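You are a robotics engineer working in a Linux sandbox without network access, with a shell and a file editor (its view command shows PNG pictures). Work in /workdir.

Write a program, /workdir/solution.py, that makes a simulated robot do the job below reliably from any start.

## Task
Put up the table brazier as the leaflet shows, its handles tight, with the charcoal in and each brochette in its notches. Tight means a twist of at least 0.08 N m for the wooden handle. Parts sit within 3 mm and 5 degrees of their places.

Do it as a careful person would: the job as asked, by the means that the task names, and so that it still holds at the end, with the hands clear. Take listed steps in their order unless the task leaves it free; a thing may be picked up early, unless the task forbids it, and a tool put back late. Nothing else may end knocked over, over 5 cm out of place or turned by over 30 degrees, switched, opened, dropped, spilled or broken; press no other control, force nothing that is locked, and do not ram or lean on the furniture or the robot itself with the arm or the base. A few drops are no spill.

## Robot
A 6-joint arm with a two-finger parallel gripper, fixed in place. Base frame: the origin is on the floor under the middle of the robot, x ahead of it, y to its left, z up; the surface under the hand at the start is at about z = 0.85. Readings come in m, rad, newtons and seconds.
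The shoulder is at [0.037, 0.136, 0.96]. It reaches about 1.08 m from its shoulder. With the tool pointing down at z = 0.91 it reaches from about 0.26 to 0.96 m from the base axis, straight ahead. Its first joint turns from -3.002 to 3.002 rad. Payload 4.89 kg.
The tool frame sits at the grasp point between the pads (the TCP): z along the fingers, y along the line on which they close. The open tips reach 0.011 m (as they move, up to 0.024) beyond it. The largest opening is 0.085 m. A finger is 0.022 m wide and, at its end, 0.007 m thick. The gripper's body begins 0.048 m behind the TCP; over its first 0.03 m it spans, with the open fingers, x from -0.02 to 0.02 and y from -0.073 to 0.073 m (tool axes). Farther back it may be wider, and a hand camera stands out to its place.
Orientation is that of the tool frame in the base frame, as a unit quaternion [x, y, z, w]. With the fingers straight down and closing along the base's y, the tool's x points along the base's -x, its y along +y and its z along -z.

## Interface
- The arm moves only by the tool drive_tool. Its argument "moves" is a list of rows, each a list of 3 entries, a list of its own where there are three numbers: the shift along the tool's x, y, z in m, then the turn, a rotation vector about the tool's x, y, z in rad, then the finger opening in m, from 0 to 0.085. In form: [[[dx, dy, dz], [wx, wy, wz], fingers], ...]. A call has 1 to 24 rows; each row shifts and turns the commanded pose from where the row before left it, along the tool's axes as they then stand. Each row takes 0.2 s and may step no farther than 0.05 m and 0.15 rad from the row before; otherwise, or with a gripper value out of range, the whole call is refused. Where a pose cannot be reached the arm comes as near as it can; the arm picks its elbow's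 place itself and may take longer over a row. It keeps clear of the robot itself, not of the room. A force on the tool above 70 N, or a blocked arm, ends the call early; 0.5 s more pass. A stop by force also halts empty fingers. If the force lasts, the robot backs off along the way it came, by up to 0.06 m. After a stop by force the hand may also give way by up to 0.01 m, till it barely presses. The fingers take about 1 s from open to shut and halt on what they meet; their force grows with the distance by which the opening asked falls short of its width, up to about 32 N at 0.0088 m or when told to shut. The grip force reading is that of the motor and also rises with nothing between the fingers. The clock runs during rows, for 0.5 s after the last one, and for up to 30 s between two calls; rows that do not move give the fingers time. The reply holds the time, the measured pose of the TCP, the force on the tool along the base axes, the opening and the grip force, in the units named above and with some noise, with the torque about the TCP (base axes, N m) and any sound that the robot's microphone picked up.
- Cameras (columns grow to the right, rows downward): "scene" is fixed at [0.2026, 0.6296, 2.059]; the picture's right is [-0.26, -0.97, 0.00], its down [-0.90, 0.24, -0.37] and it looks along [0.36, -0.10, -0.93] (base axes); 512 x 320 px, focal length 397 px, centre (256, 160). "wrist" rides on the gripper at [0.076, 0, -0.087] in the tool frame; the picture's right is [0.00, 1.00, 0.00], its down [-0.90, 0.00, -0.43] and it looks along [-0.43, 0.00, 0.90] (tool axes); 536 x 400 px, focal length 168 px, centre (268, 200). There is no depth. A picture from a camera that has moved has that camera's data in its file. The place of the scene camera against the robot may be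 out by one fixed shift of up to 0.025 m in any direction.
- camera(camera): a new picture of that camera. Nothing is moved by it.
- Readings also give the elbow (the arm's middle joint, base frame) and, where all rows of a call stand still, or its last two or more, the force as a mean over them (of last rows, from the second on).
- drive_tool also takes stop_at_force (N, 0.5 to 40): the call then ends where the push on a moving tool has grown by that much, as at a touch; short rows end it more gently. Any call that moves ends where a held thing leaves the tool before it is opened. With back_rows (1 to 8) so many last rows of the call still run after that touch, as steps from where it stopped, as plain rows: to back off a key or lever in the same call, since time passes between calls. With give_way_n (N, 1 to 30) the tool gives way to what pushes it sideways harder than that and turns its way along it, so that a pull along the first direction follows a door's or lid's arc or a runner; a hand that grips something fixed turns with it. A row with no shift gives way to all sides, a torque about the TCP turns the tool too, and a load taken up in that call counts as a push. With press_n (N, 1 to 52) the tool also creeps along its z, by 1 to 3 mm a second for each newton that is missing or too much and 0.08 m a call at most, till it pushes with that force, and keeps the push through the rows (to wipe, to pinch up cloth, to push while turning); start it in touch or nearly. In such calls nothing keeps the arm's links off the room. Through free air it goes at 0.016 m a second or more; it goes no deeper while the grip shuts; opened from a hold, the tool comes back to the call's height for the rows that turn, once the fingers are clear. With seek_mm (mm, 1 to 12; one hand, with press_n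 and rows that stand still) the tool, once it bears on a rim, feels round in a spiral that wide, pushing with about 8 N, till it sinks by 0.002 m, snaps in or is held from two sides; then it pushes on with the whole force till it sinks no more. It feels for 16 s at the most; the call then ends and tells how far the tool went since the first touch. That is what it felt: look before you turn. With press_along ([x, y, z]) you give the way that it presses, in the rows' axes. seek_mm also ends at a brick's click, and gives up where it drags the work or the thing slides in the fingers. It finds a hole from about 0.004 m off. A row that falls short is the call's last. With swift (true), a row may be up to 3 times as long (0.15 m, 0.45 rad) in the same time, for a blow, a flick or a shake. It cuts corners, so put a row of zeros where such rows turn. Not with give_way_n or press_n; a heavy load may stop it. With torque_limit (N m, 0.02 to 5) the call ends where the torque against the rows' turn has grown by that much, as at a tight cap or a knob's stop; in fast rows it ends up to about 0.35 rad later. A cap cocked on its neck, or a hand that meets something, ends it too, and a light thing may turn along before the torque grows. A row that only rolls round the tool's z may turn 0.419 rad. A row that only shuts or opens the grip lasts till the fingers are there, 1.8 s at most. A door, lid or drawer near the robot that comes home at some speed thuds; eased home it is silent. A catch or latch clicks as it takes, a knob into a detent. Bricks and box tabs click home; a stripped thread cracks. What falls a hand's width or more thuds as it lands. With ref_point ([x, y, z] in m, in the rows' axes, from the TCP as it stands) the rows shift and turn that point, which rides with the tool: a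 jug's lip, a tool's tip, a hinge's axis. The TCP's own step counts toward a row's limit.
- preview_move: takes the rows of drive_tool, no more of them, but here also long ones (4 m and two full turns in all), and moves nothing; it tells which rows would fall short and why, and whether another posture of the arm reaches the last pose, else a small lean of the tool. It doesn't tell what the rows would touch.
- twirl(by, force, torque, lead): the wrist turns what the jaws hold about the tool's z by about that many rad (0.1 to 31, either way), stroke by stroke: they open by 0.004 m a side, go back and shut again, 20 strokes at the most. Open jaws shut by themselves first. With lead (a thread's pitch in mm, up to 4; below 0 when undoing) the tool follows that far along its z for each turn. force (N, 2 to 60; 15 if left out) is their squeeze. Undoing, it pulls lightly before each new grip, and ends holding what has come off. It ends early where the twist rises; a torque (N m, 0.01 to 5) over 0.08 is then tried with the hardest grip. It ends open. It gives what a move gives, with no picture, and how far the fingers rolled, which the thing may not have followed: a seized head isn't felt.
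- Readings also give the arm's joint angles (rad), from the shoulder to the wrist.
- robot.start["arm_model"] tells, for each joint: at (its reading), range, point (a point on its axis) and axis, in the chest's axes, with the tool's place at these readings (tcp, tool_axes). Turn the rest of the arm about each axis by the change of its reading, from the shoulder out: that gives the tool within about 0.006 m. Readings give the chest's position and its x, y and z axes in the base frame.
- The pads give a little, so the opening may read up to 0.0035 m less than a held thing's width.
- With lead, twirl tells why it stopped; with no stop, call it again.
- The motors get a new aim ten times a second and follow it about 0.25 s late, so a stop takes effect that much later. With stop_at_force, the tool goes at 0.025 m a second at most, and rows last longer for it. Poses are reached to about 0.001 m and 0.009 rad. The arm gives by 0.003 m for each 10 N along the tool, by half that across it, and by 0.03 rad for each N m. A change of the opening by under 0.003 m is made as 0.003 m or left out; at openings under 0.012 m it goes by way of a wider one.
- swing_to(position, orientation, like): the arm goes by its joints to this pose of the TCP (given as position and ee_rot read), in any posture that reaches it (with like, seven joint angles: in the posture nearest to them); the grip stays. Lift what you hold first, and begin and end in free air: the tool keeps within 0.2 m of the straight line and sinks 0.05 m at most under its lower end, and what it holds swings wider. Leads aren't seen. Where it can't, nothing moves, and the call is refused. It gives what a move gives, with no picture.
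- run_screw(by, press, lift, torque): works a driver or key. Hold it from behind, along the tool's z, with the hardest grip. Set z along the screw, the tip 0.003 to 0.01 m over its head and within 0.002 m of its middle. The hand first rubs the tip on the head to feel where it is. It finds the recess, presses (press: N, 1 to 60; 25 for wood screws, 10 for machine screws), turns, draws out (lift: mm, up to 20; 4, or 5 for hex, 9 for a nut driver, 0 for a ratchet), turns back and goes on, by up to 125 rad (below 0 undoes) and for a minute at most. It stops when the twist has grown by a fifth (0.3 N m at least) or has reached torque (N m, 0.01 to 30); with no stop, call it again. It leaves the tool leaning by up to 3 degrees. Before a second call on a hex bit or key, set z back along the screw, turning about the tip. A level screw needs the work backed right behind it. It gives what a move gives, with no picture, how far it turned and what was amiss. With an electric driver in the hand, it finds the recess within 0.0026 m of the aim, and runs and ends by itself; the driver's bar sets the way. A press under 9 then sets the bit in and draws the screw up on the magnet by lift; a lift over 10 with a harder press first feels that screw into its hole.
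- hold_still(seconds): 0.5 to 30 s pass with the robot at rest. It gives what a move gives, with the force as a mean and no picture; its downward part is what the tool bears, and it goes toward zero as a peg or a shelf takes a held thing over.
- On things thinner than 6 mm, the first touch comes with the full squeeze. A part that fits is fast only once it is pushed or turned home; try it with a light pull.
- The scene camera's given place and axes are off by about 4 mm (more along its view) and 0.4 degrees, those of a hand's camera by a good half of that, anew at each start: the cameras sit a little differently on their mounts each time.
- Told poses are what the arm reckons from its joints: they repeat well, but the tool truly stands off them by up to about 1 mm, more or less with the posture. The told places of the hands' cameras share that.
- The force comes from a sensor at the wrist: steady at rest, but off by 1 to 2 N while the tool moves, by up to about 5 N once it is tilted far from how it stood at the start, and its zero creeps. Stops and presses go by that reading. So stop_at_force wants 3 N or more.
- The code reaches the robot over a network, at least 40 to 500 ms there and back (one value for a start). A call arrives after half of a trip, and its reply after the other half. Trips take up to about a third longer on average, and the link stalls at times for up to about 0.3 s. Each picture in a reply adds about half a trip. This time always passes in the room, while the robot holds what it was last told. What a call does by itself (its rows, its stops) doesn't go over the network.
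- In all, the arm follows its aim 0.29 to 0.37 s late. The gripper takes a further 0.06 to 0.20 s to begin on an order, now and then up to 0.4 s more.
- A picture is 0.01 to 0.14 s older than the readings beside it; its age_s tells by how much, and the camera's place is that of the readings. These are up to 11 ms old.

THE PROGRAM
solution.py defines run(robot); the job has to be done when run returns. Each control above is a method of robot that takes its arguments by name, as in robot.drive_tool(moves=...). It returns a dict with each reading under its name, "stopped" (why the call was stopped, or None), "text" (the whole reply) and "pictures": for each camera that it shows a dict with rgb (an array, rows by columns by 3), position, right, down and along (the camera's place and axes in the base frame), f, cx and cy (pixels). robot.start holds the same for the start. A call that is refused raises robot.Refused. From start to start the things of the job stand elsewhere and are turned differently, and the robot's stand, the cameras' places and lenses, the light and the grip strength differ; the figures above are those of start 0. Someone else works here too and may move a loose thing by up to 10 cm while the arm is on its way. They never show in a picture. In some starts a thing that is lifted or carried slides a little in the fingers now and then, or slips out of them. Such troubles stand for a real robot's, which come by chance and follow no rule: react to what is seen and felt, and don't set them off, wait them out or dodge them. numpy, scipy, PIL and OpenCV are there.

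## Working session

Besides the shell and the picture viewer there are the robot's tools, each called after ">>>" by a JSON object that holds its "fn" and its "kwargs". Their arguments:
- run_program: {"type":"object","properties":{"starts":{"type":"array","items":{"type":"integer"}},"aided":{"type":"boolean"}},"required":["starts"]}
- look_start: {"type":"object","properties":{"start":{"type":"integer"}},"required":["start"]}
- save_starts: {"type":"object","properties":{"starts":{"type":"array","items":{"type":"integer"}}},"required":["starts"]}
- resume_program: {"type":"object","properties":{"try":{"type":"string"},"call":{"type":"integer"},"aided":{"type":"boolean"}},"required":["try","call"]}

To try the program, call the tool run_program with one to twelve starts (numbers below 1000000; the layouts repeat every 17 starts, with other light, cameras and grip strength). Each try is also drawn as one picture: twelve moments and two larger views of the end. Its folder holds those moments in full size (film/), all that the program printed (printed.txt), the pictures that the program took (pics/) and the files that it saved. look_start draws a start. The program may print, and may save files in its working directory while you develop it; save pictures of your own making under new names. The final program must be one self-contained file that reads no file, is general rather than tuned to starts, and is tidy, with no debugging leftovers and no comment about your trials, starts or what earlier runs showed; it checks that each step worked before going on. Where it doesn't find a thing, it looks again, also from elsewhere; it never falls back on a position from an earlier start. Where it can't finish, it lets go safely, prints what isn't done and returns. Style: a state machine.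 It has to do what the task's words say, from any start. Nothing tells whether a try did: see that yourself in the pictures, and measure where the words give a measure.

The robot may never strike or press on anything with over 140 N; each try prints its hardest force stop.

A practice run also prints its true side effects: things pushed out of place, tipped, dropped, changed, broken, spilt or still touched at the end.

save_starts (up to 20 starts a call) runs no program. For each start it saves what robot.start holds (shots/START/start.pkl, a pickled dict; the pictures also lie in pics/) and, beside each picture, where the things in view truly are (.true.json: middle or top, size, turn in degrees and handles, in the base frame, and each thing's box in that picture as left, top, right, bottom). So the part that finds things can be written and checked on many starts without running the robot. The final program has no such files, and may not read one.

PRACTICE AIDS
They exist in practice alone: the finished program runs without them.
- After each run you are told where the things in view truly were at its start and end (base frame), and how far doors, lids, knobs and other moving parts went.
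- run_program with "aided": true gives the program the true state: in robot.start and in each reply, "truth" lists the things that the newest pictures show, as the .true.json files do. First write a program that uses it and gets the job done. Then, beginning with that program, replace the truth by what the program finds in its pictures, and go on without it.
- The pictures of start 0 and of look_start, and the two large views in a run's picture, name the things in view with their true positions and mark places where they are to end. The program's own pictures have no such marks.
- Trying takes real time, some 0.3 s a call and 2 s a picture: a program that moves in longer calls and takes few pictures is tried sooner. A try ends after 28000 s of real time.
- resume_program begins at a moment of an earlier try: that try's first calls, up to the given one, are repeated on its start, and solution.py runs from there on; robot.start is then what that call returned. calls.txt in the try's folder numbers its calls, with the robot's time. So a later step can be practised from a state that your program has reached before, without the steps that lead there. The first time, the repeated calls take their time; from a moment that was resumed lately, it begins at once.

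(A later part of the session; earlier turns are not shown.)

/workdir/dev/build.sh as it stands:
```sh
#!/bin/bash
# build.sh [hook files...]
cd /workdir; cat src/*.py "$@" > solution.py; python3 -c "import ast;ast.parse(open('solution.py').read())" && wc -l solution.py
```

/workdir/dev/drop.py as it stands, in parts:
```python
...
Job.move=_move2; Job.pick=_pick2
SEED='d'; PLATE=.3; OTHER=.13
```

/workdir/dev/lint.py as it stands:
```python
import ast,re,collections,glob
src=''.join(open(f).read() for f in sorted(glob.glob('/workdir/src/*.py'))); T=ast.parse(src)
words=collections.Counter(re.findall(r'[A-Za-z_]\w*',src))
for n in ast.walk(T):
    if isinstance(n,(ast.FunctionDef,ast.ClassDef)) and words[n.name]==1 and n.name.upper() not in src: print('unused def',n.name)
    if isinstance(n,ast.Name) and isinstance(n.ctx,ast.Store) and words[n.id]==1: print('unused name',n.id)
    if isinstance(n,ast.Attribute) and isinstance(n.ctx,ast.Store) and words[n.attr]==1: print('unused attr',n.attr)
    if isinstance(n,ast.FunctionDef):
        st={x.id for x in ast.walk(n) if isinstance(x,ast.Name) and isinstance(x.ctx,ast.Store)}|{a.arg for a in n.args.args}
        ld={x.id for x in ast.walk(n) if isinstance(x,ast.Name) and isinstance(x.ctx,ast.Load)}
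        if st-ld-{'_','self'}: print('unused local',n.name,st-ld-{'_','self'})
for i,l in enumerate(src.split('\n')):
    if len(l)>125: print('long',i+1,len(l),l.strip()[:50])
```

>>> {"fn": "resume_program", "kwargs": {"try": "032_start78", "call": 597, "aided": true}}

```text
start 78: the program ran to its end; ended at 1697 s after 103 calls; force stops 0; side effects: none; picture: runs/039_start78/film.png
truly, at the start (base frame, m): brazier frame middle [0.692, 0.365, 0.898], turned -90.0 degrees; ash pan middle [0.697, 0.864, 0.868], turned 98.0 degrees; fire grate middle [0.652, 0.667, 0.873], turned -3.0 degrees; charcoal briquette middle [0.559, 0.521, 0.866], turned -48.0 degrees; charcoal briquette middle [0.592, 0.455, 0.872], turned -90.0 degrees; charcoal briquette middle [0.544, 0.21, 0.864], turned -86.0 degrees; charcoal briquette middle [0.516, 0.309, 0.86], turned -158.0 degrees; charcoal briquette middle [0.495, 0.213, 0.86], turned -64.0 degrees; charcoal briquette middle [0.542, 0.372, 0.86], turned -81.0 degrees; end plate middle [0.624, 0.572, 0.892], turned 0.0 degrees; notched side middle [0.793, 0.485, 0.892], turned -90.0 degrees; end plate middle [0.624, 0.156, 0.892], turned 0.0 degrees; notched side middle [0.793, 0.245, 0.892], turned -90.0 degrees; kefta brochette middle [0.715, 0.113, 0.878], turned -90.0 degrees; chicken brochette middle [0.715, 0.035, 0.878], turned -90.0 degrees; pepper brochette middle [0.715, -0.043, 0.878], turned -90.0 degrees
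truly, at the end (base frame, m): brazier frame middle [0.692, 0.365, 0.898], turned -90.0 degrees; ash pan middle [0.69, 0.365, 0.9], turned 90.0 degrees; fire grate middle [0.691, 0.363, 0.919], turned 90.0 degrees; charcoal briquette middle [0.667, 0.364, 0.922], turned -42.0 degrees; charcoal briquette middle [0.715, 0.364, 0.922], turned -113.0 degrees; charcoal briquette middle [0.669, 0.431, 0.922], turned 24.0 degrees; charcoal briquette middle [0.713, 0.432, 0.922], turned 2.0 degrees; charcoal briquette middle [0.668, 0.296, 0.922], turned -65.0 degrees; charcoal briquette middle [0.715, 0.296, 0.922], turned -82.0 degrees; end plate middle [0.693, 0.479, 0.922], turned 0.0 degrees; notched side middle [0.793, 0.485, 0.892], turned -90.0 degrees; end plate middle [0.69, 0.251, 0.922], turned 0.0 degrees; notched side middle [0.764, 0.349, 0.894], turned -86.0 degrees; kefta brochette middle [0.715, 0.113, 0.878], turned -90.0 degrees; chicken brochette middle [0.715, 0.035, 0.878], turned -90.0 degrees; chicken brochette middle [0.715, -0.004, 0.878], turned -90.0 degrees
drive ['stop_at_force'] False [  0.    0.5 -24.1] [ 0.3  0.  -4.8] [ 1.2 -0.4  0.1] stopped in row 7: the force on the tool changed by as much as was asked; the commanded pose now lies on the row's line, as far along as the tool got
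drive ['press_n', 'press_along'] True [  3.8 -21.7   0. ] [  2.4 -20.9  -0.6] [4.9 3.7 3.4] None
drive ['stop_at_force'] False [  2.    0.3 -22.6] [ 0.8  0.  -2.3] [ 1.7 -0.1 -0.3] stopped in row 5: the force on the tool changed by as much as was asked; the commanded pose now lies on the row's line, as far along as the tool got
drive ['press_n', 'press_along'] True [  3.8 -21.7   0. ] [  2.5 -20.7   0.1] [3.2 3.  3.3] None
drive ['stop_at_force'] False [  2.4  -0.1 -21.5] [ 0.1 -0.2 -0.5] [ 2.1 -0.4  0. ] stopped in row 5: the force on the tool changed by as much as was asked; the commanded pose now lies on the row's line, as far along as the tool got
drive ['press_n', 'press_along'] True [  3.8 -21.7  -0. ] [  2.7 -21.4  -0.2] [3.3 2.3 2.8] None
drive ['stop_at_force'] False [  0.8   0.4 -22.3] [ 0.6  0.  -2.9] [ 1.9 -0.3 -0.2] stopped in row 6: the force on the tool changed by as much as was asked; the commanded pose now lies on the row's line, as far along as the tool got
drive ['press_n', 'press_along'] True [  3.8 -21.7   0. ] [  2.1 -21.1   0.4] [4.  2.1 2.1] None
drive ['stop_at_force'] False [  1.4   0.5 -22.5] [ 0.6  0.2 -3.2] [ 2.1 -0.3  0.2] stopped in row 6: the force on the tool changed by as much as was asked; the commanded pose now lies on the row's line, as far along as the tool got
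drive ['press_n', 'press_along'] True [  3.8 -21.7   0. ] [  2.3 -21.5   0.5] [2.4 1.8 2. ] None
drive ['stop_at_force'] False [  1.4   0.1 -22.6] [ 0.6  0.2 -3. ] [ 1.8 -0.5  0.3] stopped in row 6: the force on the tool changed by as much as was asked; the commanded pose now lies on the row's line, as far along as the tool got
drive ['press_n', 'press_along'] True [  3.8 -21.7   0. ] [  2.  -21.8   0.6] [2.  1.7 1.9] None
696 step 10 DRAG there is no way to take the notched side
700 step 10 DRAG there is no way to take the notched side
not done: notched side, notched side, handle, handle, kefta brochette, chicken brochette, pepper brochette, pepper brochette, chicken brochette, kefta brochette
end 701 undone [10, 11, 12, 13, 14, 15, 16, 17, 18, 19] t 209
```

```bash
cd /workdir && sed -i "s/SEED='d'/SEED='e'/" dev/drop.py && dev/build.sh dev/hook.py dev/drop.py && python3 dev/lint.py; rm -rf v/src040; cp -r src v/src040
```

```text
2216 solution.py
unused def run
long 418 127 strengths = np.minimum(strengths * np.interp(self.
```

>>> {"fn": "run_program", "kwargs": {"starts": [92,1010,1034,1050,1049,1004,1000,1036,1025,1041,1019,1054], "aided": true}}

```text
start 92: the program ran to its end; ended at 1916 s after 765 calls; force stops 0; side effects: none; picture: runs/040_start92/film.png
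truly, at the start (base frame, m): brazier frame middle [0.692, 0.365, 0.898], turned -90.0 degrees; ash pan middle [0.661, 0.836, 0.87], turned 146.0 degrees; fire grate middle [0.692, 0.665, 0.873], turned 0.0 degrees; charcoal briquette middle [0.598, 0.195, 0.872], turned 69.0 degrees; charcoal briquette middle [0.529, 0.449, 0.86], turned -4.0 degrees; charcoal briquette middle [0.557, 0.393, 0.865], turned -123.0 degrees; charcoal briquette middle [0.526, 0.314, 0.86], turned -80.0 degrees; charcoal briquette middle [0.605, 0.336, 0.872], turned 85.0 degrees; charcoal briquette middle [0.545, 0.241, 0.86], turned 56.0 degrees; end plate middle [0.624, 0.572, 0.892], turned 0.0 degrees; notched side middle [0.793, 0.485, 0.892], turned -90.0 degrees; end plate middle [0.624, 0.156, 0.892], turned 0.0 degrees; notched side middle [0.793, 0.245, 0.892], turned -90.0 degrees; kefta brochette middle [0.715, 0.113, 0.878], turned -90.0 degrees; chicken brochette middle [0.715, 0.035, 0.878], turned -90.0 degrees; pepper brochette middle [0.716, -0.043, 0.878], turned -90.0 degrees
truly, at the end (base frame, m): brazier frame middle [0.692, 0.365, 0.898], turned -90.0 degrees; ash pan middle [0.692, 0.365, 0.9], turned 90.0 degrees; fire grate middle [0.692, 0.364, 0.919], turned 90.0 degrees; charcoal briquette middle [0.715, 0.363, 0.922], turned -15.0 degrees; charcoal briquette middle [0.668, 0.364, 0.922], turned -173.0 degrees; charcoal briquette middle [0.715, 0.432, 0.922], turned -72.0 degrees; charcoal briquette middle [0.668, 0.432, 0.922], turned -77.0 degrees; charcoal briquette middle [0.715, 0.296, 0.922], turned 86.0 degrees; charcoal briquette middle [0.668, 0.296, 0.922], turned 74.0 degrees; end plate middle [0.692, 0.481, 0.922], turned 0.0 degrees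; notched side middle [0.742, 0.366, 0.922], turned -90.0 degrees; end plate middle [0.692, 0.249, 0.922], turned 0.0 degrees; notched side middle [0.642, 0.364, 0.922], turned -90.0 degrees; kefta brochette middle [0.671, 0.28, 0.947], turned -90.0 degrees; chicken brochette middle [0.671, 0.314, 0.947], turned -90.0 degrees; pepper brochette middle [0.67, 0.346, 0.947], turned -89.0 degrees
50 step 0 PICK the ash pan has been moved
172 step 3 PICK the arm did not get through (stopped in row 14: the force on the tool changed by as much as was asked; the com
219 step 4 CARRY DROP at [-46  66  87]
294 step 6 EXAMINE the briquette is not where it was
the brazier is put up
end 765 undone [] t 2616

start 1010: the program ran to its end; ended at 3452 s after 1262 calls; force stops 0; side effects: majmar brochette on the floor; picture: runs/040_start1010/film.png
truly, at the start (base frame, m): brazier frame middle [0.692, 0.365, 0.898], turned -90.0 degrees; ash pan middle [0.661, 0.836, 0.87], turned 146.0 degrees; fire grate middle [0.692, 0.665, 0.873], turned 0.0 degrees; charcoal briquette middle [0.598, 0.195, 0.872], turned 69.0 degrees; charcoal briquette middle [0.529, 0.449, 0.86], turned -4.0 degrees; charcoal briquette middle [0.557, 0.393, 0.865], turned -123.0 degrees; charcoal briquette middle [0.526, 0.314, 0.86], turned -80.0 degrees; charcoal briquette middle [0.605, 0.336, 0.872], turned 85.0 degrees; charcoal briquette middle [0.545, 0.241, 0.86], turned 56.0 degrees; end plate middle [0.624, 0.572, 0.892], turned 0.0 degrees; notched side middle [0.793, 0.485, 0.892], turned -90.0 degrees; end plate middle [0.624, 0.156, 0.892], turned 0.0 degrees; notched side middle [0.793, 0.245, 0.892], turned -90.0 degrees; kefta brochette middle [0.715, 0.113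, 0.878], turned -90.0 degrees; chicken brochette middle [0.715, 0.035, 0.878], turned -90.0 degrees; pepper brochette middle [0.716, -0.043, 0.878], turned -90.0 degrees
truly, at the end (base frame, m): brazier frame middle [0.692, 0.365, 0.898], turned -90.0 degrees; ash pan middle [0.692, 0.365, 0.9], turned 90.0 degrees; fire grate middle [0.692, 0.364, 0.919], turned 90.0 degrees; charcoal briquette middle [0.669, 0.296, 0.922], turned -10.0 degrees; charcoal briquette middle [0.714, 0.434, 0.922], turned 36.0 degrees; charcoal briquette middle [0.668, 0.432, 0.922], turned -98.0 degrees; charcoal briquette middle [0.716, 0.365, 0.922], turned -93.0 degrees; charcoal briquette middle [0.716, 0.296, 0.922], turned 87.0 degrees; charcoal briquette middle [0.669, 0.365, 0.922], turned 57.0 degrees; end plate middle [0.691, 0.48, 0.922], turned 0.0 degrees; notched side middle [0.643, 0.367, 0.922], turned -90.0 degrees; end plate middle [0.692, 0.25, 0.922], turned 0.0 degrees; notched side middle [0.743, 0.364, 0.922], turned -90.0 degrees; kefta brochette middle [0.671, 0.28, 0.947], turned -91.0 degrees; chicken brochette middle [0.67, 0.315, 0.947], turned -92.0 degrees; pepper brochette middle [0.677, 0.345, 0.949], turned 85.0 degrees
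603 step 16 CARRY DROP at [  32 -187  104]
624 step 16 PICK the arm did not get through (stopped in row 16: the force on the tool changed by as much as was asked; the com
654 step 16 CHECK the pepper brochette is off its place by 2.1 mm and 0.3 degrees
731 step 17 CARRY the arm did not get through (stopped in row 5: the held thing left the tool; the commanded pose is now the mea
762 step 17 CARRY the arm did not get through (out of reach)
783 step 17 EXAMINE the pepper brochette is not where it was
830 step 17 CHOOSE one pepper brochette is missing
851 step 17 CHOOSE one pepper brochette is missing
898 step 17 EXAMINE the pepper brochette is not where it was
944 step 17 CHOOSE one pepper brochette is missing
965 step 17 CHOOSE one pepper brochette is missing
1012 step 17 EXAMINE the pepper brochette is not where it was
1058 step 17 CHOOSE one pepper brochette is missing
1079 step 17 CHOOSE one pepper brochette is missing
1126 step 17 EXAMINE the pepper brochette is not where it was
1172 step 17 CHOOSE one pepper brochette is missing
1203 step 17 PICK the arm did not get through (stopped in row 5: the held thing left the tool; the commanded pose is now the mea
1261 step 17 EXAMINE the pepper brochette is not where it was
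not done: pepper brochette, chicken brochette, kefta brochette
end 1262 undone [17, 18, 19] t 4621

start 1034: the program ran to its end; ended at 2224 s after 823 calls; force stops 0; side effects: none; picture: runs/040_start1034/film.png
truly, at the start (base frame, m): brazier frame middle [0.592, 0.315, 0.898], turned -90.0 degrees; ash pan middle [0.592, 0.73, 0.87], turned 0.0 degrees; fire grate middle [0.592, 0.615, 0.873], turned 0.0 degrees; charcoal briquette middle [0.492, 0.465, 0.872], turned -90.0 degrees; charcoal briquette middle [0.399, 0.422, 0.86], turned -154.0 degrees; charcoal briquette middle [0.44, 0.324, 0.86], turned -163.0 degrees; charcoal briquette middle [0.397, 0.267, 0.86], turned 138.0 degrees; charcoal briquette middle [0.507, 0.299, 0.872], turned -100.0 degrees; charcoal briquette middle [0.489, 0.206, 0.872], turned -163.0 degrees; end plate middle [0.524, 0.522, 0.892], turned 0.0 degrees; notched side middle [0.693, 0.435, 0.892], turned -90.0 degrees; end plate middle [0.524, 0.106, 0.892], turned 0.0 degrees; notched side middle [0.693, 0.195, 0.892], turned -90.0 degrees; kefta brochette middle [0.615, 0.063, 0.878], turned -90.0 degrees; chicken brochette middle [0.616, -0.015, 0.878], turned -90.0 degrees; pepper brochette middle [0.616, -0.093, 0.878], turned -90.0 degrees
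truly, at the end (base frame, m): brazier frame middle [0.592, 0.315, 0.898], turned -90.0 degrees; ash pan middle [0.592, 0.316, 0.9], turned -90.0 degrees; fire grate middle [0.591, 0.315, 0.919], turned 90.0 degrees; charcoal briquette middle [0.615, 0.384, 0.922], turned -173.0 degrees; charcoal briquette middle [0.567, 0.384, 0.922], turned -156.0 degrees; charcoal briquette middle [0.568, 0.248, 0.922], turned -151.0 degrees; charcoal briquette middle [0.568, 0.316, 0.922], turned 124.0 degrees; charcoal briquette middle [0.615, 0.248, 0.922], turned -75.0 degrees; charcoal briquette middle [0.615, 0.316, 0.922], turned -163.0 degrees; end plate middle [0.591, 0.431, 0.922], turned 0.0 degrees; notched side middle [0.642, 0.314, 0.922], turned -90.0 degrees; end plate middle [0.592, 0.201, 0.922], turned 0.0 degrees; notched side middle [0.541, 0.316, 0.922], turned 90.0 degrees; kefta brochette middle [0.57, 0.23, 0.947], turned -90.0 degrees; chicken brochette middle [0.57, 0.265, 0.947], turned -90.0 degrees; pepper brochette middle [0.57, 0.298, 0.947], turned -90.0 degrees
55 step 0 SET the ash pan is not in the fingers
74 step 0 EXAMINE the ash pan is not where it was
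152 step 2 CARRY DROP at [-86 -29  50]
204 step 3 CARRY the arm did not get through (stopped in row 7: the held thing left the tool; the commanded pose is now the mea
255 step 4 CARRY the arm did not get through (stopped in row 4: the held thing left the tool; the commanded pose is now the mea
475 step 11 CARRY DROP at [ 100 -119   77]
646 step 14 CARRY DROP at [-21 -87 135]
the brazier is put up
end 823 undone [] t 3130

start 1050: the program ran to its end; ended at 1891 s after 750 calls; force stops 0; side effects: none; picture: runs/040_start1050/film.png
truly, at the start (base frame, m): brazier frame middle [0.742, 0.365, 0.898], turned -90.0 degrees; ash pan middle [0.703, 0.84, 0.869], turned -39.0 degrees; fire grate middle [0.742, 0.665, 0.873], turned 0.0 degrees; charcoal briquette middle [0.642, 0.515, 0.872], turned -90.0 degrees; charcoal briquette middle [0.567, 0.446, 0.86], turned 108.0 degrees; charcoal briquette middle [0.544, 0.375, 0.86], turned 159.0 degrees; charcoal briquette middle [0.553, 0.3, 0.86], turned 108.0 degrees; charcoal briquette middle [0.598, 0.38, 0.86], turned 36.0 degrees; charcoal briquette middle [0.629, 0.28, 0.872], turned 24.0 degrees; end plate middle [0.674, 0.572, 0.892], turned 0.0 degrees; notched side middle [0.843, 0.485, 0.892], turned -90.0 degrees; end plate middle [0.674, 0.156, 0.892], turned 0.0 degrees; notched side middle [0.843, 0.245, 0.892], turned -90.0 degrees; kefta brochette middle [0.765, 0.113, 0.878], turned -90.0 degrees; chicken brochette middle [0.765, 0.035, 0.878], turned -90.0 degrees; pepper brochette middle [0.765, -0.043, 0.878], turned -90.0 degrees
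truly, at the end (base frame, m): brazier frame middle [0.742, 0.365, 0.898], turned -90.0 degrees; ash pan middle [0.742, 0.365, 0.9], turned -90.0 degrees; fire grate middle [0.742, 0.364, 0.919], turned 90.0 degrees; charcoal briquette middle [0.719, 0.432, 0.922], turned 128.0 degrees; charcoal briquette middle [0.765, 0.432, 0.922], turned 94.0 degrees; charcoal briquette middle [0.719, 0.364, 0.922], turned 129.0 degrees; charcoal briquette middle [0.718, 0.296, 0.922], turned 108.0 degrees; charcoal briquette middle [0.766, 0.365, 0.922], turned 34.0 degrees; charcoal briquette middle [0.766, 0.297, 0.922], turned 10.0 degrees; end plate middle [0.742, 0.48, 0.922], turned 0.0 degrees; notched side middle [0.792, 0.365, 0.922], turned -90.0 degrees; end plate middle [0.741, 0.249, 0.922], turned 0.0 degrees; notched side middle [0.692, 0.364, 0.922], turned -90.0 degrees; kefta brochette middle [0.72, 0.279, 0.947], turned -90.0 degrees; chicken brochette middle [0.721, 0.313, 0.947], turned -90.0 degrees; pepper brochette middle [0.72, 0.347, 0.947], turned -90.0 degrees
183 step 4 CARRY DROP at [-128  102   76]
398 step 11 CARRY DROP at [ 100 -119   98]
481 step 12 CARRY DROP at [-167 -269   38]
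the brazier is put up
end 750 undone [] t 2514

start 1049: the program ran to its end; ended at 2251 s after 869 calls; force stops 0; side effects: none; picture: runs/040_start1049/film.png
truly, at the start (base frame, m): brazier frame middle [0.692, 0.365, 0.898], turned -90.0 degrees; ash pan middle [0.666, 0.831, 0.87], turned 12.0 degrees; fire grate middle [0.692, 0.665, 0.873], turned 0.0 degrees; charcoal briquette middle [0.592, 0.515, 0.872], turned -90.0 degrees; charcoal briquette middle [0.543, 0.478, 0.86], turned -41.0 degrees; charcoal briquette middle [0.592, 0.299, 0.872], turned 126.0 degrees; charcoal briquette middle [0.545, 0.36, 0.86], turned -126.0 degrees; charcoal briquette middle [0.507, 0.298, 0.86], turned 110.0 degrees; charcoal briquette middle [0.527, 0.219, 0.86], turned 30.0 degrees; end plate middle [0.624, 0.572, 0.892], turned 0.0 degrees; notched side middle [0.793, 0.485, 0.892], turned -90.0 degrees; end plate middle [0.624, 0.156, 0.892], turned 0.0 degrees; notched side middle [0.793, 0.245, 0.892], turned -90.0 degrees; kefta brochette middle [0.715, 0.113, 0.878], turned -90.0 degrees; chicken brochette middle [0.715, 0.035, 0.878], turned -90.0 degrees; pepper brochette middle [0.716, -0.043, 0.878], turned -90.0 degrees
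truly, at the end (base frame, m): brazier frame middle [0.692, 0.365, 0.898], turned -90.0 degrees; ash pan middle [0.692, 0.365, 0.9], turned 90.0 degrees; fire grate middle [0.692, 0.365, 0.919], turned 90.0 degrees; charcoal briquette middle [0.715, 0.433, 0.922], turned -166.0 degrees; charcoal briquette middle [0.669, 0.366, 0.922], turned -36.0 degrees; charcoal briquette middle [0.718, 0.297, 0.922], turned 118.0 degrees; charcoal briquette middle [0.717, 0.365, 0.922], turned -122.0 degrees; charcoal briquette middle [0.669, 0.434, 0.922], turned 125.0 degrees; charcoal briquette middle [0.667, 0.297, 0.922], turned 41.0 degrees; end plate middle [0.69, 0.481, 0.922], turned 0.0 degrees; notched side middle [0.641, 0.365, 0.922], turned 90.0 degrees; end plate middle [0.692, 0.249, 0.922], turned 0.0 degrees; notched side middle [0.742, 0.366, 0.922], turned -90.0 degrees; kefta brochette middle [0.672, 0.28, 0.947], turned -90.0 degrees; chicken brochette middle [0.67, 0.314, 0.947], turned -90.0 degrees; pepper brochette middle [0.67, 0.348, 0.947], turned -90.0 degrees
73 step 0 CHECK the ash pan is off its place by 2.6 mm and 0.5 degrees
108 step 1 EXAMINE the grate is not where it was
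320 step 8 CARRY DROP at [-68 175  87]
438 step 11 CARRY DROP at [  7  52 169]
462 step 11 CARRY the arm did not get through (stopped in row 17: the held thing left the tool; the commanded pose is now the me
810 step 18 CHECK the chicken brochette is off its place by 1.9 mm and 0.3 degrees
the brazier is put up
end 869 undone [] t 2955

start 1004: the program ran to its end; ended at 1798 s after 737 calls; force stops 0; side effects: none; picture: runs/040_start1004/film.png
truly, at the start (base frame, m): brazier frame middle [0.642, 0.365, 0.898], turned -90.0 degrees; ash pan middle [0.585, 0.86, 0.868], turned 36.0 degrees; fire grate middle [0.592, 0.673, 0.873], turned 19.0 degrees; charcoal briquette middle [0.477, 0.468, 0.86], turned -135.0 degrees; charcoal briquette middle [0.483, 0.294, 0.86], turned -95.0 degrees; charcoal briquette middle [0.551, 0.381, 0.872], turned 127.0 degrees; charcoal briquette middle [0.542, 0.275, 0.872], turned -90.0 degrees; charcoal briquette middle [0.507, 0.212, 0.865], turned -77.0 degrees; end plate middle [0.574, 0.572, 0.892], turned 0.0 degrees; notched side middle [0.743, 0.485, 0.892], turned -90.0 degrees; end plate middle [0.574, 0.156, 0.892], turned 0.0 degrees; notched side middle [0.743, 0.245, 0.892], turned -90.0 degrees; kefta brochette middle [0.665, 0.113, 0.878], turned -90.0 degrees; chicken brochette middle [0.665, 0.035, 0.878], turned -90.0 degrees; pepper brochette middle [0.665, -0.043, 0.878], turned -90.0 degrees; pepper brochette middle [0.665, -0.082, 0.878], turned -90.0 degrees
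truly, at the end (base frame, m): brazier frame middle [0.642, 0.365, 0.898], turned -90.0 degrees; ash pan middle [0.642, 0.365, 0.9], turned 90.0 degrees; fire grate middle [0.641, 0.365, 0.919], turned 90.0 degrees; charcoal briquette middle [0.619, 0.365, 0.922], turned 171.0 degrees; charcoal briquette middle [0.666, 0.433, 0.922], turned -147.0 degrees; charcoal briquette middle [0.666, 0.365, 0.922], turned -66.0 degrees; charcoal briquette middle [0.666, 0.297, 0.922], turned 118.0 degrees; charcoal briquette middle [0.616, 0.296, 0.922], turned -57.0 degrees; charcoal briquette middle [0.618, 0.432, 0.922], turned -51.0 degrees; end plate middle [0.641, 0.479, 0.922], turned 0.0 degrees; notched side middle [0.591, 0.364, 0.922], turned 90.0 degrees; end plate middle [0.642, 0.249, 0.922], turned 0.0 degrees; notched side middle [0.692, 0.365, 0.922], turned -90.0 degrees; kefta brochette middle [0.621, 0.28, 0.947], turned -90.0 degrees; chicken brochette middle [0.62, 0.314, 0.947], turned -90.0 degrees; pepper brochette middle [0.619, 0.346, 0.947], turned -90.0 degrees
114 step 2 CARRY DROP at [-156 -111   86]
391 step 11 CARRY DROP at [ 13  57 168]
the brazier is put up
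end 737 undone [] t 2615

start 1000: the program ran to its end; ended at 2168 s after 824 calls; force stops 0; side effects: none; picture: runs/040_start1000/film.png
truly, at the start (base frame, m): brazier frame middle [0.592, 0.315, 0.898], turned -90.0 degrees; ash pan middle [0.592, 0.73, 0.87], turned 0.0 degrees; fire grate middle [0.592, 0.615, 0.873], turned 0.0 degrees; charcoal briquette middle [0.492, 0.465, 0.872], turned -90.0 degrees; charcoal briquette middle [0.399, 0.422, 0.86], turned -154.0 degrees; charcoal briquette middle [0.44, 0.324, 0.86], turned -163.0 degrees; charcoal briquette middle [0.397, 0.267, 0.86], turned 138.0 degrees; charcoal briquette middle [0.507, 0.299, 0.872], turned -100.0 degrees; charcoal briquette middle [0.489, 0.206, 0.872], turned -163.0 degrees; end plate middle [0.524, 0.522, 0.892], turned 0.0 degrees; notched side middle [0.693, 0.435, 0.892], turned -90.0 degrees; end plate middle [0.524, 0.106, 0.892], turned 0.0 degrees; notched side middle [0.693, 0.195, 0.892], turned -90.0 degrees; kefta brochette middle [0.615, 0.063, 0.878], turned -90.0 degrees; chicken brochette middle [0.615, -0.015, 0.878], turned -90.0 degrees; pepper brochette middle [0.615, -0.093, 0.878], turned -90.0 degrees
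truly, at the end (base frame, m): brazier frame middle [0.592, 0.315, 0.898], turned -90.0 degrees; ash pan middle [0.593, 0.316, 0.9], turned 90.0 degrees; fire grate middle [0.592, 0.315, 0.919], turned 90.0 degrees; charcoal briquette middle [0.615, 0.382, 0.922], turned -161.0 degrees; charcoal briquette middle [0.569, 0.384, 0.922], turned -166.0 degrees; charcoal briquette middle [0.567, 0.247, 0.922], turned -156.0 degrees; charcoal briquette middle [0.57, 0.315, 0.922], turned 110.0 degrees; charcoal briquette middle [0.615, 0.247, 0.922], turned -86.0 degrees; charcoal briquette middle [0.615, 0.315, 0.922], turned -177.0 degrees; end plate middle [0.592, 0.43, 0.922], turned 0.0 degrees; notched side middle [0.541, 0.314, 0.922], turned 90.0 degrees; end plate middle [0.592, 0.199, 0.922], turned 0.0 degrees; notched side middle [0.642, 0.315, 0.922], turned -90.0 degrees; kefta brochette middle [0.57, 0.23, 0.947], turned -90.0 degrees; chicken brochette middle [0.569, 0.264, 0.947], turned -90.0 degrees; pepper brochette middle [0.57, 0.297, 0.947], turned -90.0 degrees
55 step 0 PICK the arm did not get through (stopped in row 7: the held thing left the tool; the commanded pose is now the mea
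364 step 10 CARRY DROP at [ 73 -43 140]
383 step 10 EXAMINE the notched side is not where it was
602 step 15 CARRY DROP at [  24 -207   96]
671 step 16 CARRY DROP at [  39 -243   99]
696 step 16 CARRY the arm did not get through (stopped in row 5: the held thing left the tool; the commanded pose is now the mea
the brazier is put up
end 824 undone [] t 2938

start 1036: the program ran to its end; ended at 2309 s after 856 calls; force stops 0; side effects: none; picture: runs/040_start1036/film.png
truly, at the start (base frame, m): brazier frame middle [0.742, 0.365, 0.898], turned -90.0 degrees; ash pan middle [0.721, 0.844, 0.869], turned 50.0 degrees; fire grate middle [0.742, 0.665, 0.873], turned 0.0 degrees; charcoal briquette middle [0.642, 0.515, 0.872], turned -90.0 degrees; charcoal briquette middle [0.648, 0.469, 0.872], turned -97.0 degrees; charcoal briquette middle [0.574, 0.252, 0.86], turned 67.0 degrees; charcoal briquette middle [0.636, 0.391, 0.872], turned 141.0 degrees; charcoal briquette middle [0.581, 0.343, 0.86], turned 97.0 degrees; charcoal briquette middle [0.631, 0.278, 0.872], turned -91.0 degrees; end plate middle [0.674, 0.572, 0.892], turned 0.0 degrees; notched side middle [0.843, 0.485, 0.892], turned -90.0 degrees; end plate middle [0.674, 0.156, 0.892], turned 0.0 degrees; notched side middle [0.843, 0.245, 0.892], turned -90.0 degrees; kefta brochette middle [0.765, 0.113, 0.878], turned -90.0 degrees; chicken brochette middle [0.765, 0.035, 0.878], turned -90.0 degrees; pepper brochette middle [0.766, -0.043, 0.878], turned -90.0 degrees
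truly, at the end (base frame, m): brazier frame middle [0.742, 0.365, 0.898], turned -90.0 degrees; ash pan middle [0.742, 0.365, 0.9], turned 90.0 degrees; fire grate middle [0.742, 0.365, 0.919], turned 90.0 degrees; charcoal briquette middle [0.766, 0.433, 0.922], turned 157.0 degrees; charcoal briquette middle [0.765, 0.365, 0.922], turned -142.0 degrees; charcoal briquette middle [0.718, 0.366, 0.922], turned 56.0 degrees; charcoal briquette middle [0.765, 0.298, 0.922], turned 121.0 degrees; charcoal briquette middle [0.719, 0.298, 0.922], turned 88.0 degrees; charcoal briquette middle [0.718, 0.433, 0.922], turned -98.0 degrees; end plate middle [0.742, 0.481, 0.922], turned 0.0 degrees; notched side middle [0.792, 0.364, 0.922], turned -90.0 degrees; end plate middle [0.742, 0.251, 0.922], turned 0.0 degrees; notched side middle [0.692, 0.366, 0.922], turned 90.0 degrees; kefta brochette middle [0.721, 0.28, 0.947], turned -90.0 degrees; chicken brochette middle [0.719, 0.315, 0.947], turned -90.0 degrees; pepper brochette middle [0.719, 0.347, 0.947], turned 89.0 degrees
52 step 0 PICK the ash pan has been moved
121 step 2 CARRY DROP at [-49 -82  98]
233 step 4 EXAMINE the briquette is not where it was
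427 step 10 CARRY DROP at [ 68 -83 131]
732 step 16 CARRY DROP at [  27 -381   66]
the brazier is put up
end 856 undone [] t 2910

start 1025: the program ran to its end; ended at 2289 s after 913 calls; force stops 0; side effects: none; picture: runs/040_start1025/film.png
truly, at the start (base frame, m): brazier frame middle [0.692, 0.315, 0.898], turned -90.0 degrees; ash pan middle [0.675, 0.816, 0.867], turned 26.0 degrees; fire grate middle [0.692, 0.615, 0.873], turned 0.0 degrees; charcoal briquette middle [0.588, 0.481, 0.872], turned 72.0 degrees; charcoal briquette middle [0.592, 0.405, 0.872], turned -90.0 degrees; charcoal briquette middle [0.514, 0.305, 0.86], turned 84.0 degrees; charcoal briquette middle [0.513, 0.172, 0.86], turned -46.0 degrees; charcoal briquette middle [0.551, 0.181, 0.864], turned -88.0 degrees; charcoal briquette middle [0.604, 0.335, 0.872], turned -18.0 degrees; end plate middle [0.624, 0.522, 0.892], turned 0.0 degrees; notched side middle [0.793, 0.435, 0.892], turned -90.0 degrees; end plate middle [0.624, 0.106, 0.892], turned 0.0 degrees; notched side middle [0.793, 0.195, 0.892], turned -90.0 degrees; kefta brochette middle [0.715, 0.063, 0.878], turned -90.0 degrees; chicken brochette middle [0.715, -0.015, 0.878], turned -90.0 degrees; pepper brochette middle [0.715, -0.093, 0.878], turned -90.0 degrees
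truly, at the end (base frame, m): brazier frame middle [0.692, 0.315, 0.898], turned -90.0 degrees; ash pan middle [0.692, 0.315, 0.9], turned 90.0 degrees; fire grate middle [0.692, 0.315, 0.919], turned 90.0 degrees; charcoal briquette middle [0.715, 0.383, 0.922], turned 12.0 degrees; charcoal briquette middle [0.715, 0.316, 0.922], turned -116.0 degrees; charcoal briquette middle [0.669, 0.247, 0.922], turned 82.0 degrees; charcoal briquette middle [0.668, 0.315, 0.922], turned -45.0 degrees; charcoal briquette middle [0.668, 0.383, 0.922], turned 40.0 degrees; charcoal briquette middle [0.716, 0.248, 0.922], turned -2.0 degrees; end plate middle [0.692, 0.2, 0.922], turned 0.0 degrees; notched side middle [0.642, 0.314, 0.922], turned -90.0 degrees; end plate middle [0.691, 0.43, 0.922], turned 0.0 degrees; notched side middle [0.743, 0.315, 0.922], turned -90.0 degrees; kefta brochette middle [0.67, 0.23, 0.947], turned -90.0 degrees; chicken brochette middle [0.669, 0.264, 0.947], turned -90.0 degrees; pepper brochette middle [0.67, 0.297, 0.947], turned -90.0 degrees
62 step 0 CARRY DROP at [  0 419  63]
275 step 7 CARRY the arm did not get through (stopped in row 12: the held thing left the tool; the commanded pose is now the me
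331 step 8 CARRY DROP at [-74 150 110]
398 step 9 PICK the end plate is not in the fingers
423 step 9 CARRY the arm did not get through (stopped in row 7: the held thing left the tool; the commanded pose is now the mea
476 step 9 CARRY DROP at [-72 220 104]
731 step 14 CARRY DROP at [ -91 -202   72]
the brazier is put up
end 913 undone [] t 3035

start 1041: the program ran to its end; ended at 2017 s after 765 calls; force stops 0; side effects: none; picture: runs/040_start1041/film.png
truly, at the start (base frame, m): brazier frame middle [0.792, 0.365, 0.898], turned -90.0 degrees; ash pan middle [0.734, 0.83, 0.87], turned -168.0 degrees; fire grate middle [0.702, 0.674, 0.873], turned 7.0 degrees; charcoal briquette middle [0.691, 0.529, 0.872], turned 95.0 degrees; charcoal briquette middle [0.653, 0.464, 0.864], turned 90.0 degrees; charcoal briquette middle [0.657, 0.395, 0.865], turned 145.0 degrees; charcoal briquette middle [0.704, 0.213, 0.872], turned 32.0 degrees; charcoal briquette middle [0.598, 0.231, 0.86], turned -160.0 degrees; charcoal briquette middle [0.637, 0.289, 0.86], turned 131.0 degrees; end plate middle [0.724, 0.572, 0.892], turned 0.0 degrees; notched side middle [0.893, 0.485, 0.892], turned -90.0 degrees; end plate middle [0.724, 0.156, 0.892], turned 0.0 degrees; notched side middle [0.893, 0.245, 0.892], turned -90.0 degrees; kefta brochette middle [0.815, 0.113, 0.878], turned -90.0 degrees; chicken brochette middle [0.815, 0.035, 0.878], turned -90.0 degrees; pepper brochette middle [0.815, -0.043, 0.878], turned -90.0 degrees
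truly, at the end (base frame, m): brazier frame middle [0.795, 0.367, 0.898], turned -92.0 degrees; ash pan middle [0.795, 0.366, 0.9], turned -92.0 degrees; fire grate middle [0.795, 0.367, 0.919], turned 88.0 degrees; charcoal briquette middle [0.773, 0.435, 0.922], turned 33.0 degrees; charcoal briquette middle [0.773, 0.367, 0.922], turned 3.0 degrees; charcoal briquette middle [0.769, 0.3, 0.922], turned 157.0 degrees; charcoal briquette middle [0.816, 0.298, 0.922], turned -13.0 degrees; charcoal briquette middle [0.82, 0.434, 0.922], turned -161.0 degrees; charcoal briquette middle [0.818, 0.366, 0.922], turned 110.0 degrees; end plate middle [0.799, 0.483, 0.922], turned -2.0 degrees; notched side middle [0.845, 0.365, 0.922], turned -92.0 degrees; end plate middle [0.791, 0.253, 0.922], turned -2.0 degrees; notched side middle [0.746, 0.369, 0.922], turned -92.0 degrees; kefta brochette middle [0.776, 0.453, 0.947], turned -92.0 degrees; chicken brochette middle [0.772, 0.318, 0.947], turned -92.0 degrees; pepper brochette middle [0.772, 0.35, 0.947], turned -92.0 degrees
152 step 4 PICK the briquette has been moved
243 step 7 EXAMINE the briquette is not where it was
291 step 7 SET the briquette does not go into its place
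565 step 14 CARRY DROP at [ -10 -235   57]
595 step 14 CARRY the arm did not get through (stopped in row 8: the held thing left the tool; the commanded pose is now the mea
the brazier is put up
end 765 undone [] t 2687

start 1019: the program ran to its end; ended at 2185 s after 790 calls; force stops 0; side effects: none; picture: runs/040_start1019/film.png
truly, at the start (base frame, m): brazier frame middle [0.742, 0.365, 0.898], turned -90.0 degrees; ash pan middle [0.721, 0.844, 0.869], turned 50.0 degrees; fire grate middle [0.742, 0.665, 0.873], turned 0.0 degrees; charcoal briquette middle [0.642, 0.515, 0.872], turned -90.0 degrees; charcoal briquette middle [0.648, 0.469, 0.872], turned -97.0 degrees; charcoal briquette middle [0.574, 0.252, 0.86], turned 67.0 degrees; charcoal briquette middle [0.636, 0.391, 0.872], turned 141.0 degrees; charcoal briquette middle [0.581, 0.343, 0.86], turned 97.0 degrees; charcoal briquette middle [0.631, 0.278, 0.872], turned -91.0 degrees; end plate middle [0.674, 0.572, 0.892], turned 0.0 degrees; notched side middle [0.843, 0.485, 0.892], turned -90.0 degrees; end plate middle [0.674, 0.156, 0.892], turned 0.0 degrees; notched side middle [0.843, 0.245, 0.892], turned -90.0 degrees; kefta brochette middle [0.765, 0.113, 0.878], turned -90.0 degrees; chicken brochette middle [0.765, 0.035, 0.878], turned -90.0 degrees; pepper brochette middle [0.765, -0.043, 0.878], turned -90.0 degrees
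truly, at the end (base frame, m): brazier frame middle [0.742, 0.365, 0.898], turned -90.0 degrees; ash pan middle [0.742, 0.365, 0.9], turned 90.0 degrees; fire grate middle [0.742, 0.365, 0.919], turned 90.0 degrees; charcoal briquette middle [0.719, 0.366, 0.922], turned 161.0 degrees; charcoal briquette middle [0.766, 0.434, 0.922], turned -34.0 degrees; charcoal briquette middle [0.72, 0.434, 0.922], turned 81.0 degrees; charcoal briquette middle [0.765, 0.365, 0.922], turned 124.0 degrees; charcoal briquette middle [0.718, 0.297, 0.922], turned 94.0 degrees; charcoal briquette middle [0.765, 0.298, 0.922], turned -91.0 degrees; end plate middle [0.743, 0.48, 0.922], turned 0.0 degrees; notched side middle [0.692, 0.364, 0.922], turned -90.0 degrees; end plate middle [0.743, 0.249, 0.922], turned 0.0 degrees; notched side middle [0.792, 0.365, 0.922], turned -90.0 degrees; kefta brochette middle [0.72, 0.281, 0.947], turned -90.0 degrees; chicken brochette middle [0.72, 0.313, 0.947], turned -90.0 degrees; pepper brochette middle [0.719, 0.347, 0.947], turned -90.0 degrees
77 step 0 CHECK the ash pan is off its place by 2.4 mm and 0.2 degrees
109 step 1 EXAMINE the grate is not where it was
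633 step 17 PICK DROP at [  23 -445   35]
685 step 18 CARRY DROP at [ -93 -227   91]
739 step 19 CARRY DROP at [ -21 -111  130]
the brazier is put up
end 790 undone [] t 2824

start 1054: the program ran to its end; ended at 2675 s after 1019 calls; force stops 0; side effects: none; picture: runs/040_start1054/film.png
truly, at the start (base frame, m): brazier frame middle [0.642, 0.365, 0.898], turned -90.0 degrees; ash pan middle [0.581, 0.821, 0.87], turned -162.0 degrees; fire grate middle [0.642, 0.665, 0.873], turned 0.0 degrees; charcoal briquette middle [0.528, 0.518, 0.872], turned 165.0 degrees; charcoal briquette middle [0.504, 0.455, 0.86], turned -61.0 degrees; charcoal briquette middle [0.462, 0.309, 0.86], turned 17.0 degrees; charcoal briquette middle [0.494, 0.256, 0.86], turned -150.0 degrees; charcoal briquette middle [0.557, 0.348, 0.872], turned 170.0 degrees; charcoal briquette middle [0.447, 0.36, 0.86], turned 160.0 degrees; end plate middle [0.574, 0.572, 0.892], turned 0.0 degrees; notched side middle [0.743, 0.485, 0.892], turned -90.0 degrees; end plate middle [0.574, 0.156, 0.892], turned 0.0 degrees; notched side middle [0.743, 0.245, 0.892], turned -90.0 degrees; kefta brochette middle [0.665, 0.113, 0.878], turned -90.0 degrees; chicken brochette middle [0.665, 0.035, 0.878], turned -90.0 degrees; pepper brochette middle [0.666, -0.043, 0.878], turned -90.0 degrees
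truly, at the end (base frame, m): brazier frame middle [0.642, 0.365, 0.898], turned -90.0 degrees; ash pan middle [0.642, 0.365, 0.9], turned -90.0 degrees; fire grate middle [0.642, 0.366, 0.919], turned 90.0 degrees; charcoal briquette middle [0.666, 0.434, 0.922], turned 157.0 degrees; charcoal briquette middle [0.666, 0.366, 0.922], turned -62.0 degrees; charcoal briquette middle [0.62, 0.434, 0.922], turned -153.0 degrees; charcoal briquette middle [0.618, 0.298, 0.922], turned -131.0 degrees; charcoal briquette middle [0.666, 0.298, 0.922], turned 169.0 degrees; charcoal briquette middle [0.619, 0.367, 0.922], turned 129.0 degrees; end plate middle [0.641, 0.481, 0.922], turned -180.0 degrees; notched side middle [0.692, 0.364, 0.922], turned -90.0 degrees; end plate middle [0.642, 0.25, 0.922], turned 0.0 degrees; notched side middle [0.592, 0.366, 0.922], turned 90.0 degrees; kefta brochette middle [0.62, 0.282, 0.947], turned -91.0 degrees; chicken brochette middle [0.621, 0.314, 0.947], turned -90.0 degrees; pepper brochette middle [0.62, 0.349, 0.947], turned -90.0 degrees
224 step 6 CARRY DROP at [-124  -34   45]
307 step 8 CARRY DROP at [-67 203  54]
326 step 8 PICK the end plate has been moved
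448 step 10 CARRY DROP at [ 79 -60 132]
513 step 11 EXAMINE the notched side is not where it was
547 step 11 EXAMINE the notched side is not where it was
612 step 11 CARRY DROP at [-98 168 127]
889 step 17 CARRY DROP at [  26 -434   61]
972 step 19 CARRY DROP at [ -18 -109  129]
the brazier is put up
end 1019 undone [] t 3272
```

```bash
cd /workdir && dev/build.sh && python3 dev/lint.py; grep -n "strengths" src/30_vision.py; ls runs | tail -30; wc -l src/*.py
```

```text
2107 solution.py
unused def run
long 418 127 strengths = np.minimum(strengths * np.interp(self.
83:        offsets, strengths = view.nearest_edges(local[:, :2] / depth * view.focal + view.centre, normals, reach)
86:        return offsets, strengths, lengths, pull, local, relative
91:        offsets, strengths, lengths = self.compare(at, 2)[:3]
92:        strengths = np.minimum(strengths * np.interp(self.view.colours(carry(at, self.points)).mean(1), (50, 90), (1.6, 1)), 1)
94:        return weights @ (strengths * np.exp(-(offsets / 1.1) ** 2)) / weights.sum(), weights.sum()
130:                offsets, strengths, lengths, pull, local, relative = tracing.compare(at, reach)
133:                weights = strengths * lengths * np.where(tracing.outline, 0.3, 0.15) / (1 + (offsets / (0.35 * reach)) ** 2)
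036_start1027
036_start1044
036_start1051
036_start82
037_start84
037_start85
037_start86
037_start87
037_start88
037_start89
037_start90
037_start91
037_start92
037_start93
037_start94
037_start95
038_start78
039_start78
040_start1000
040_start1004
040_start1010
040_start1019
040_start1025
040_start1034
040_start1036
040_start1041
040_start1049
040_start1050
040_start1054
040_start92
    96 src/00_head.py
   109 src/10_shape.py
   121 src/20_models.py
   140 src/30_vision.py
   231 src/40_kinds.py
    80 src/50_room.py
   156 src/55_search.py
   220 src/60_arm.py
   307 src/70_site.py
   189 src/80_plan.py
   458 src/90_job.py
  2107 total
```

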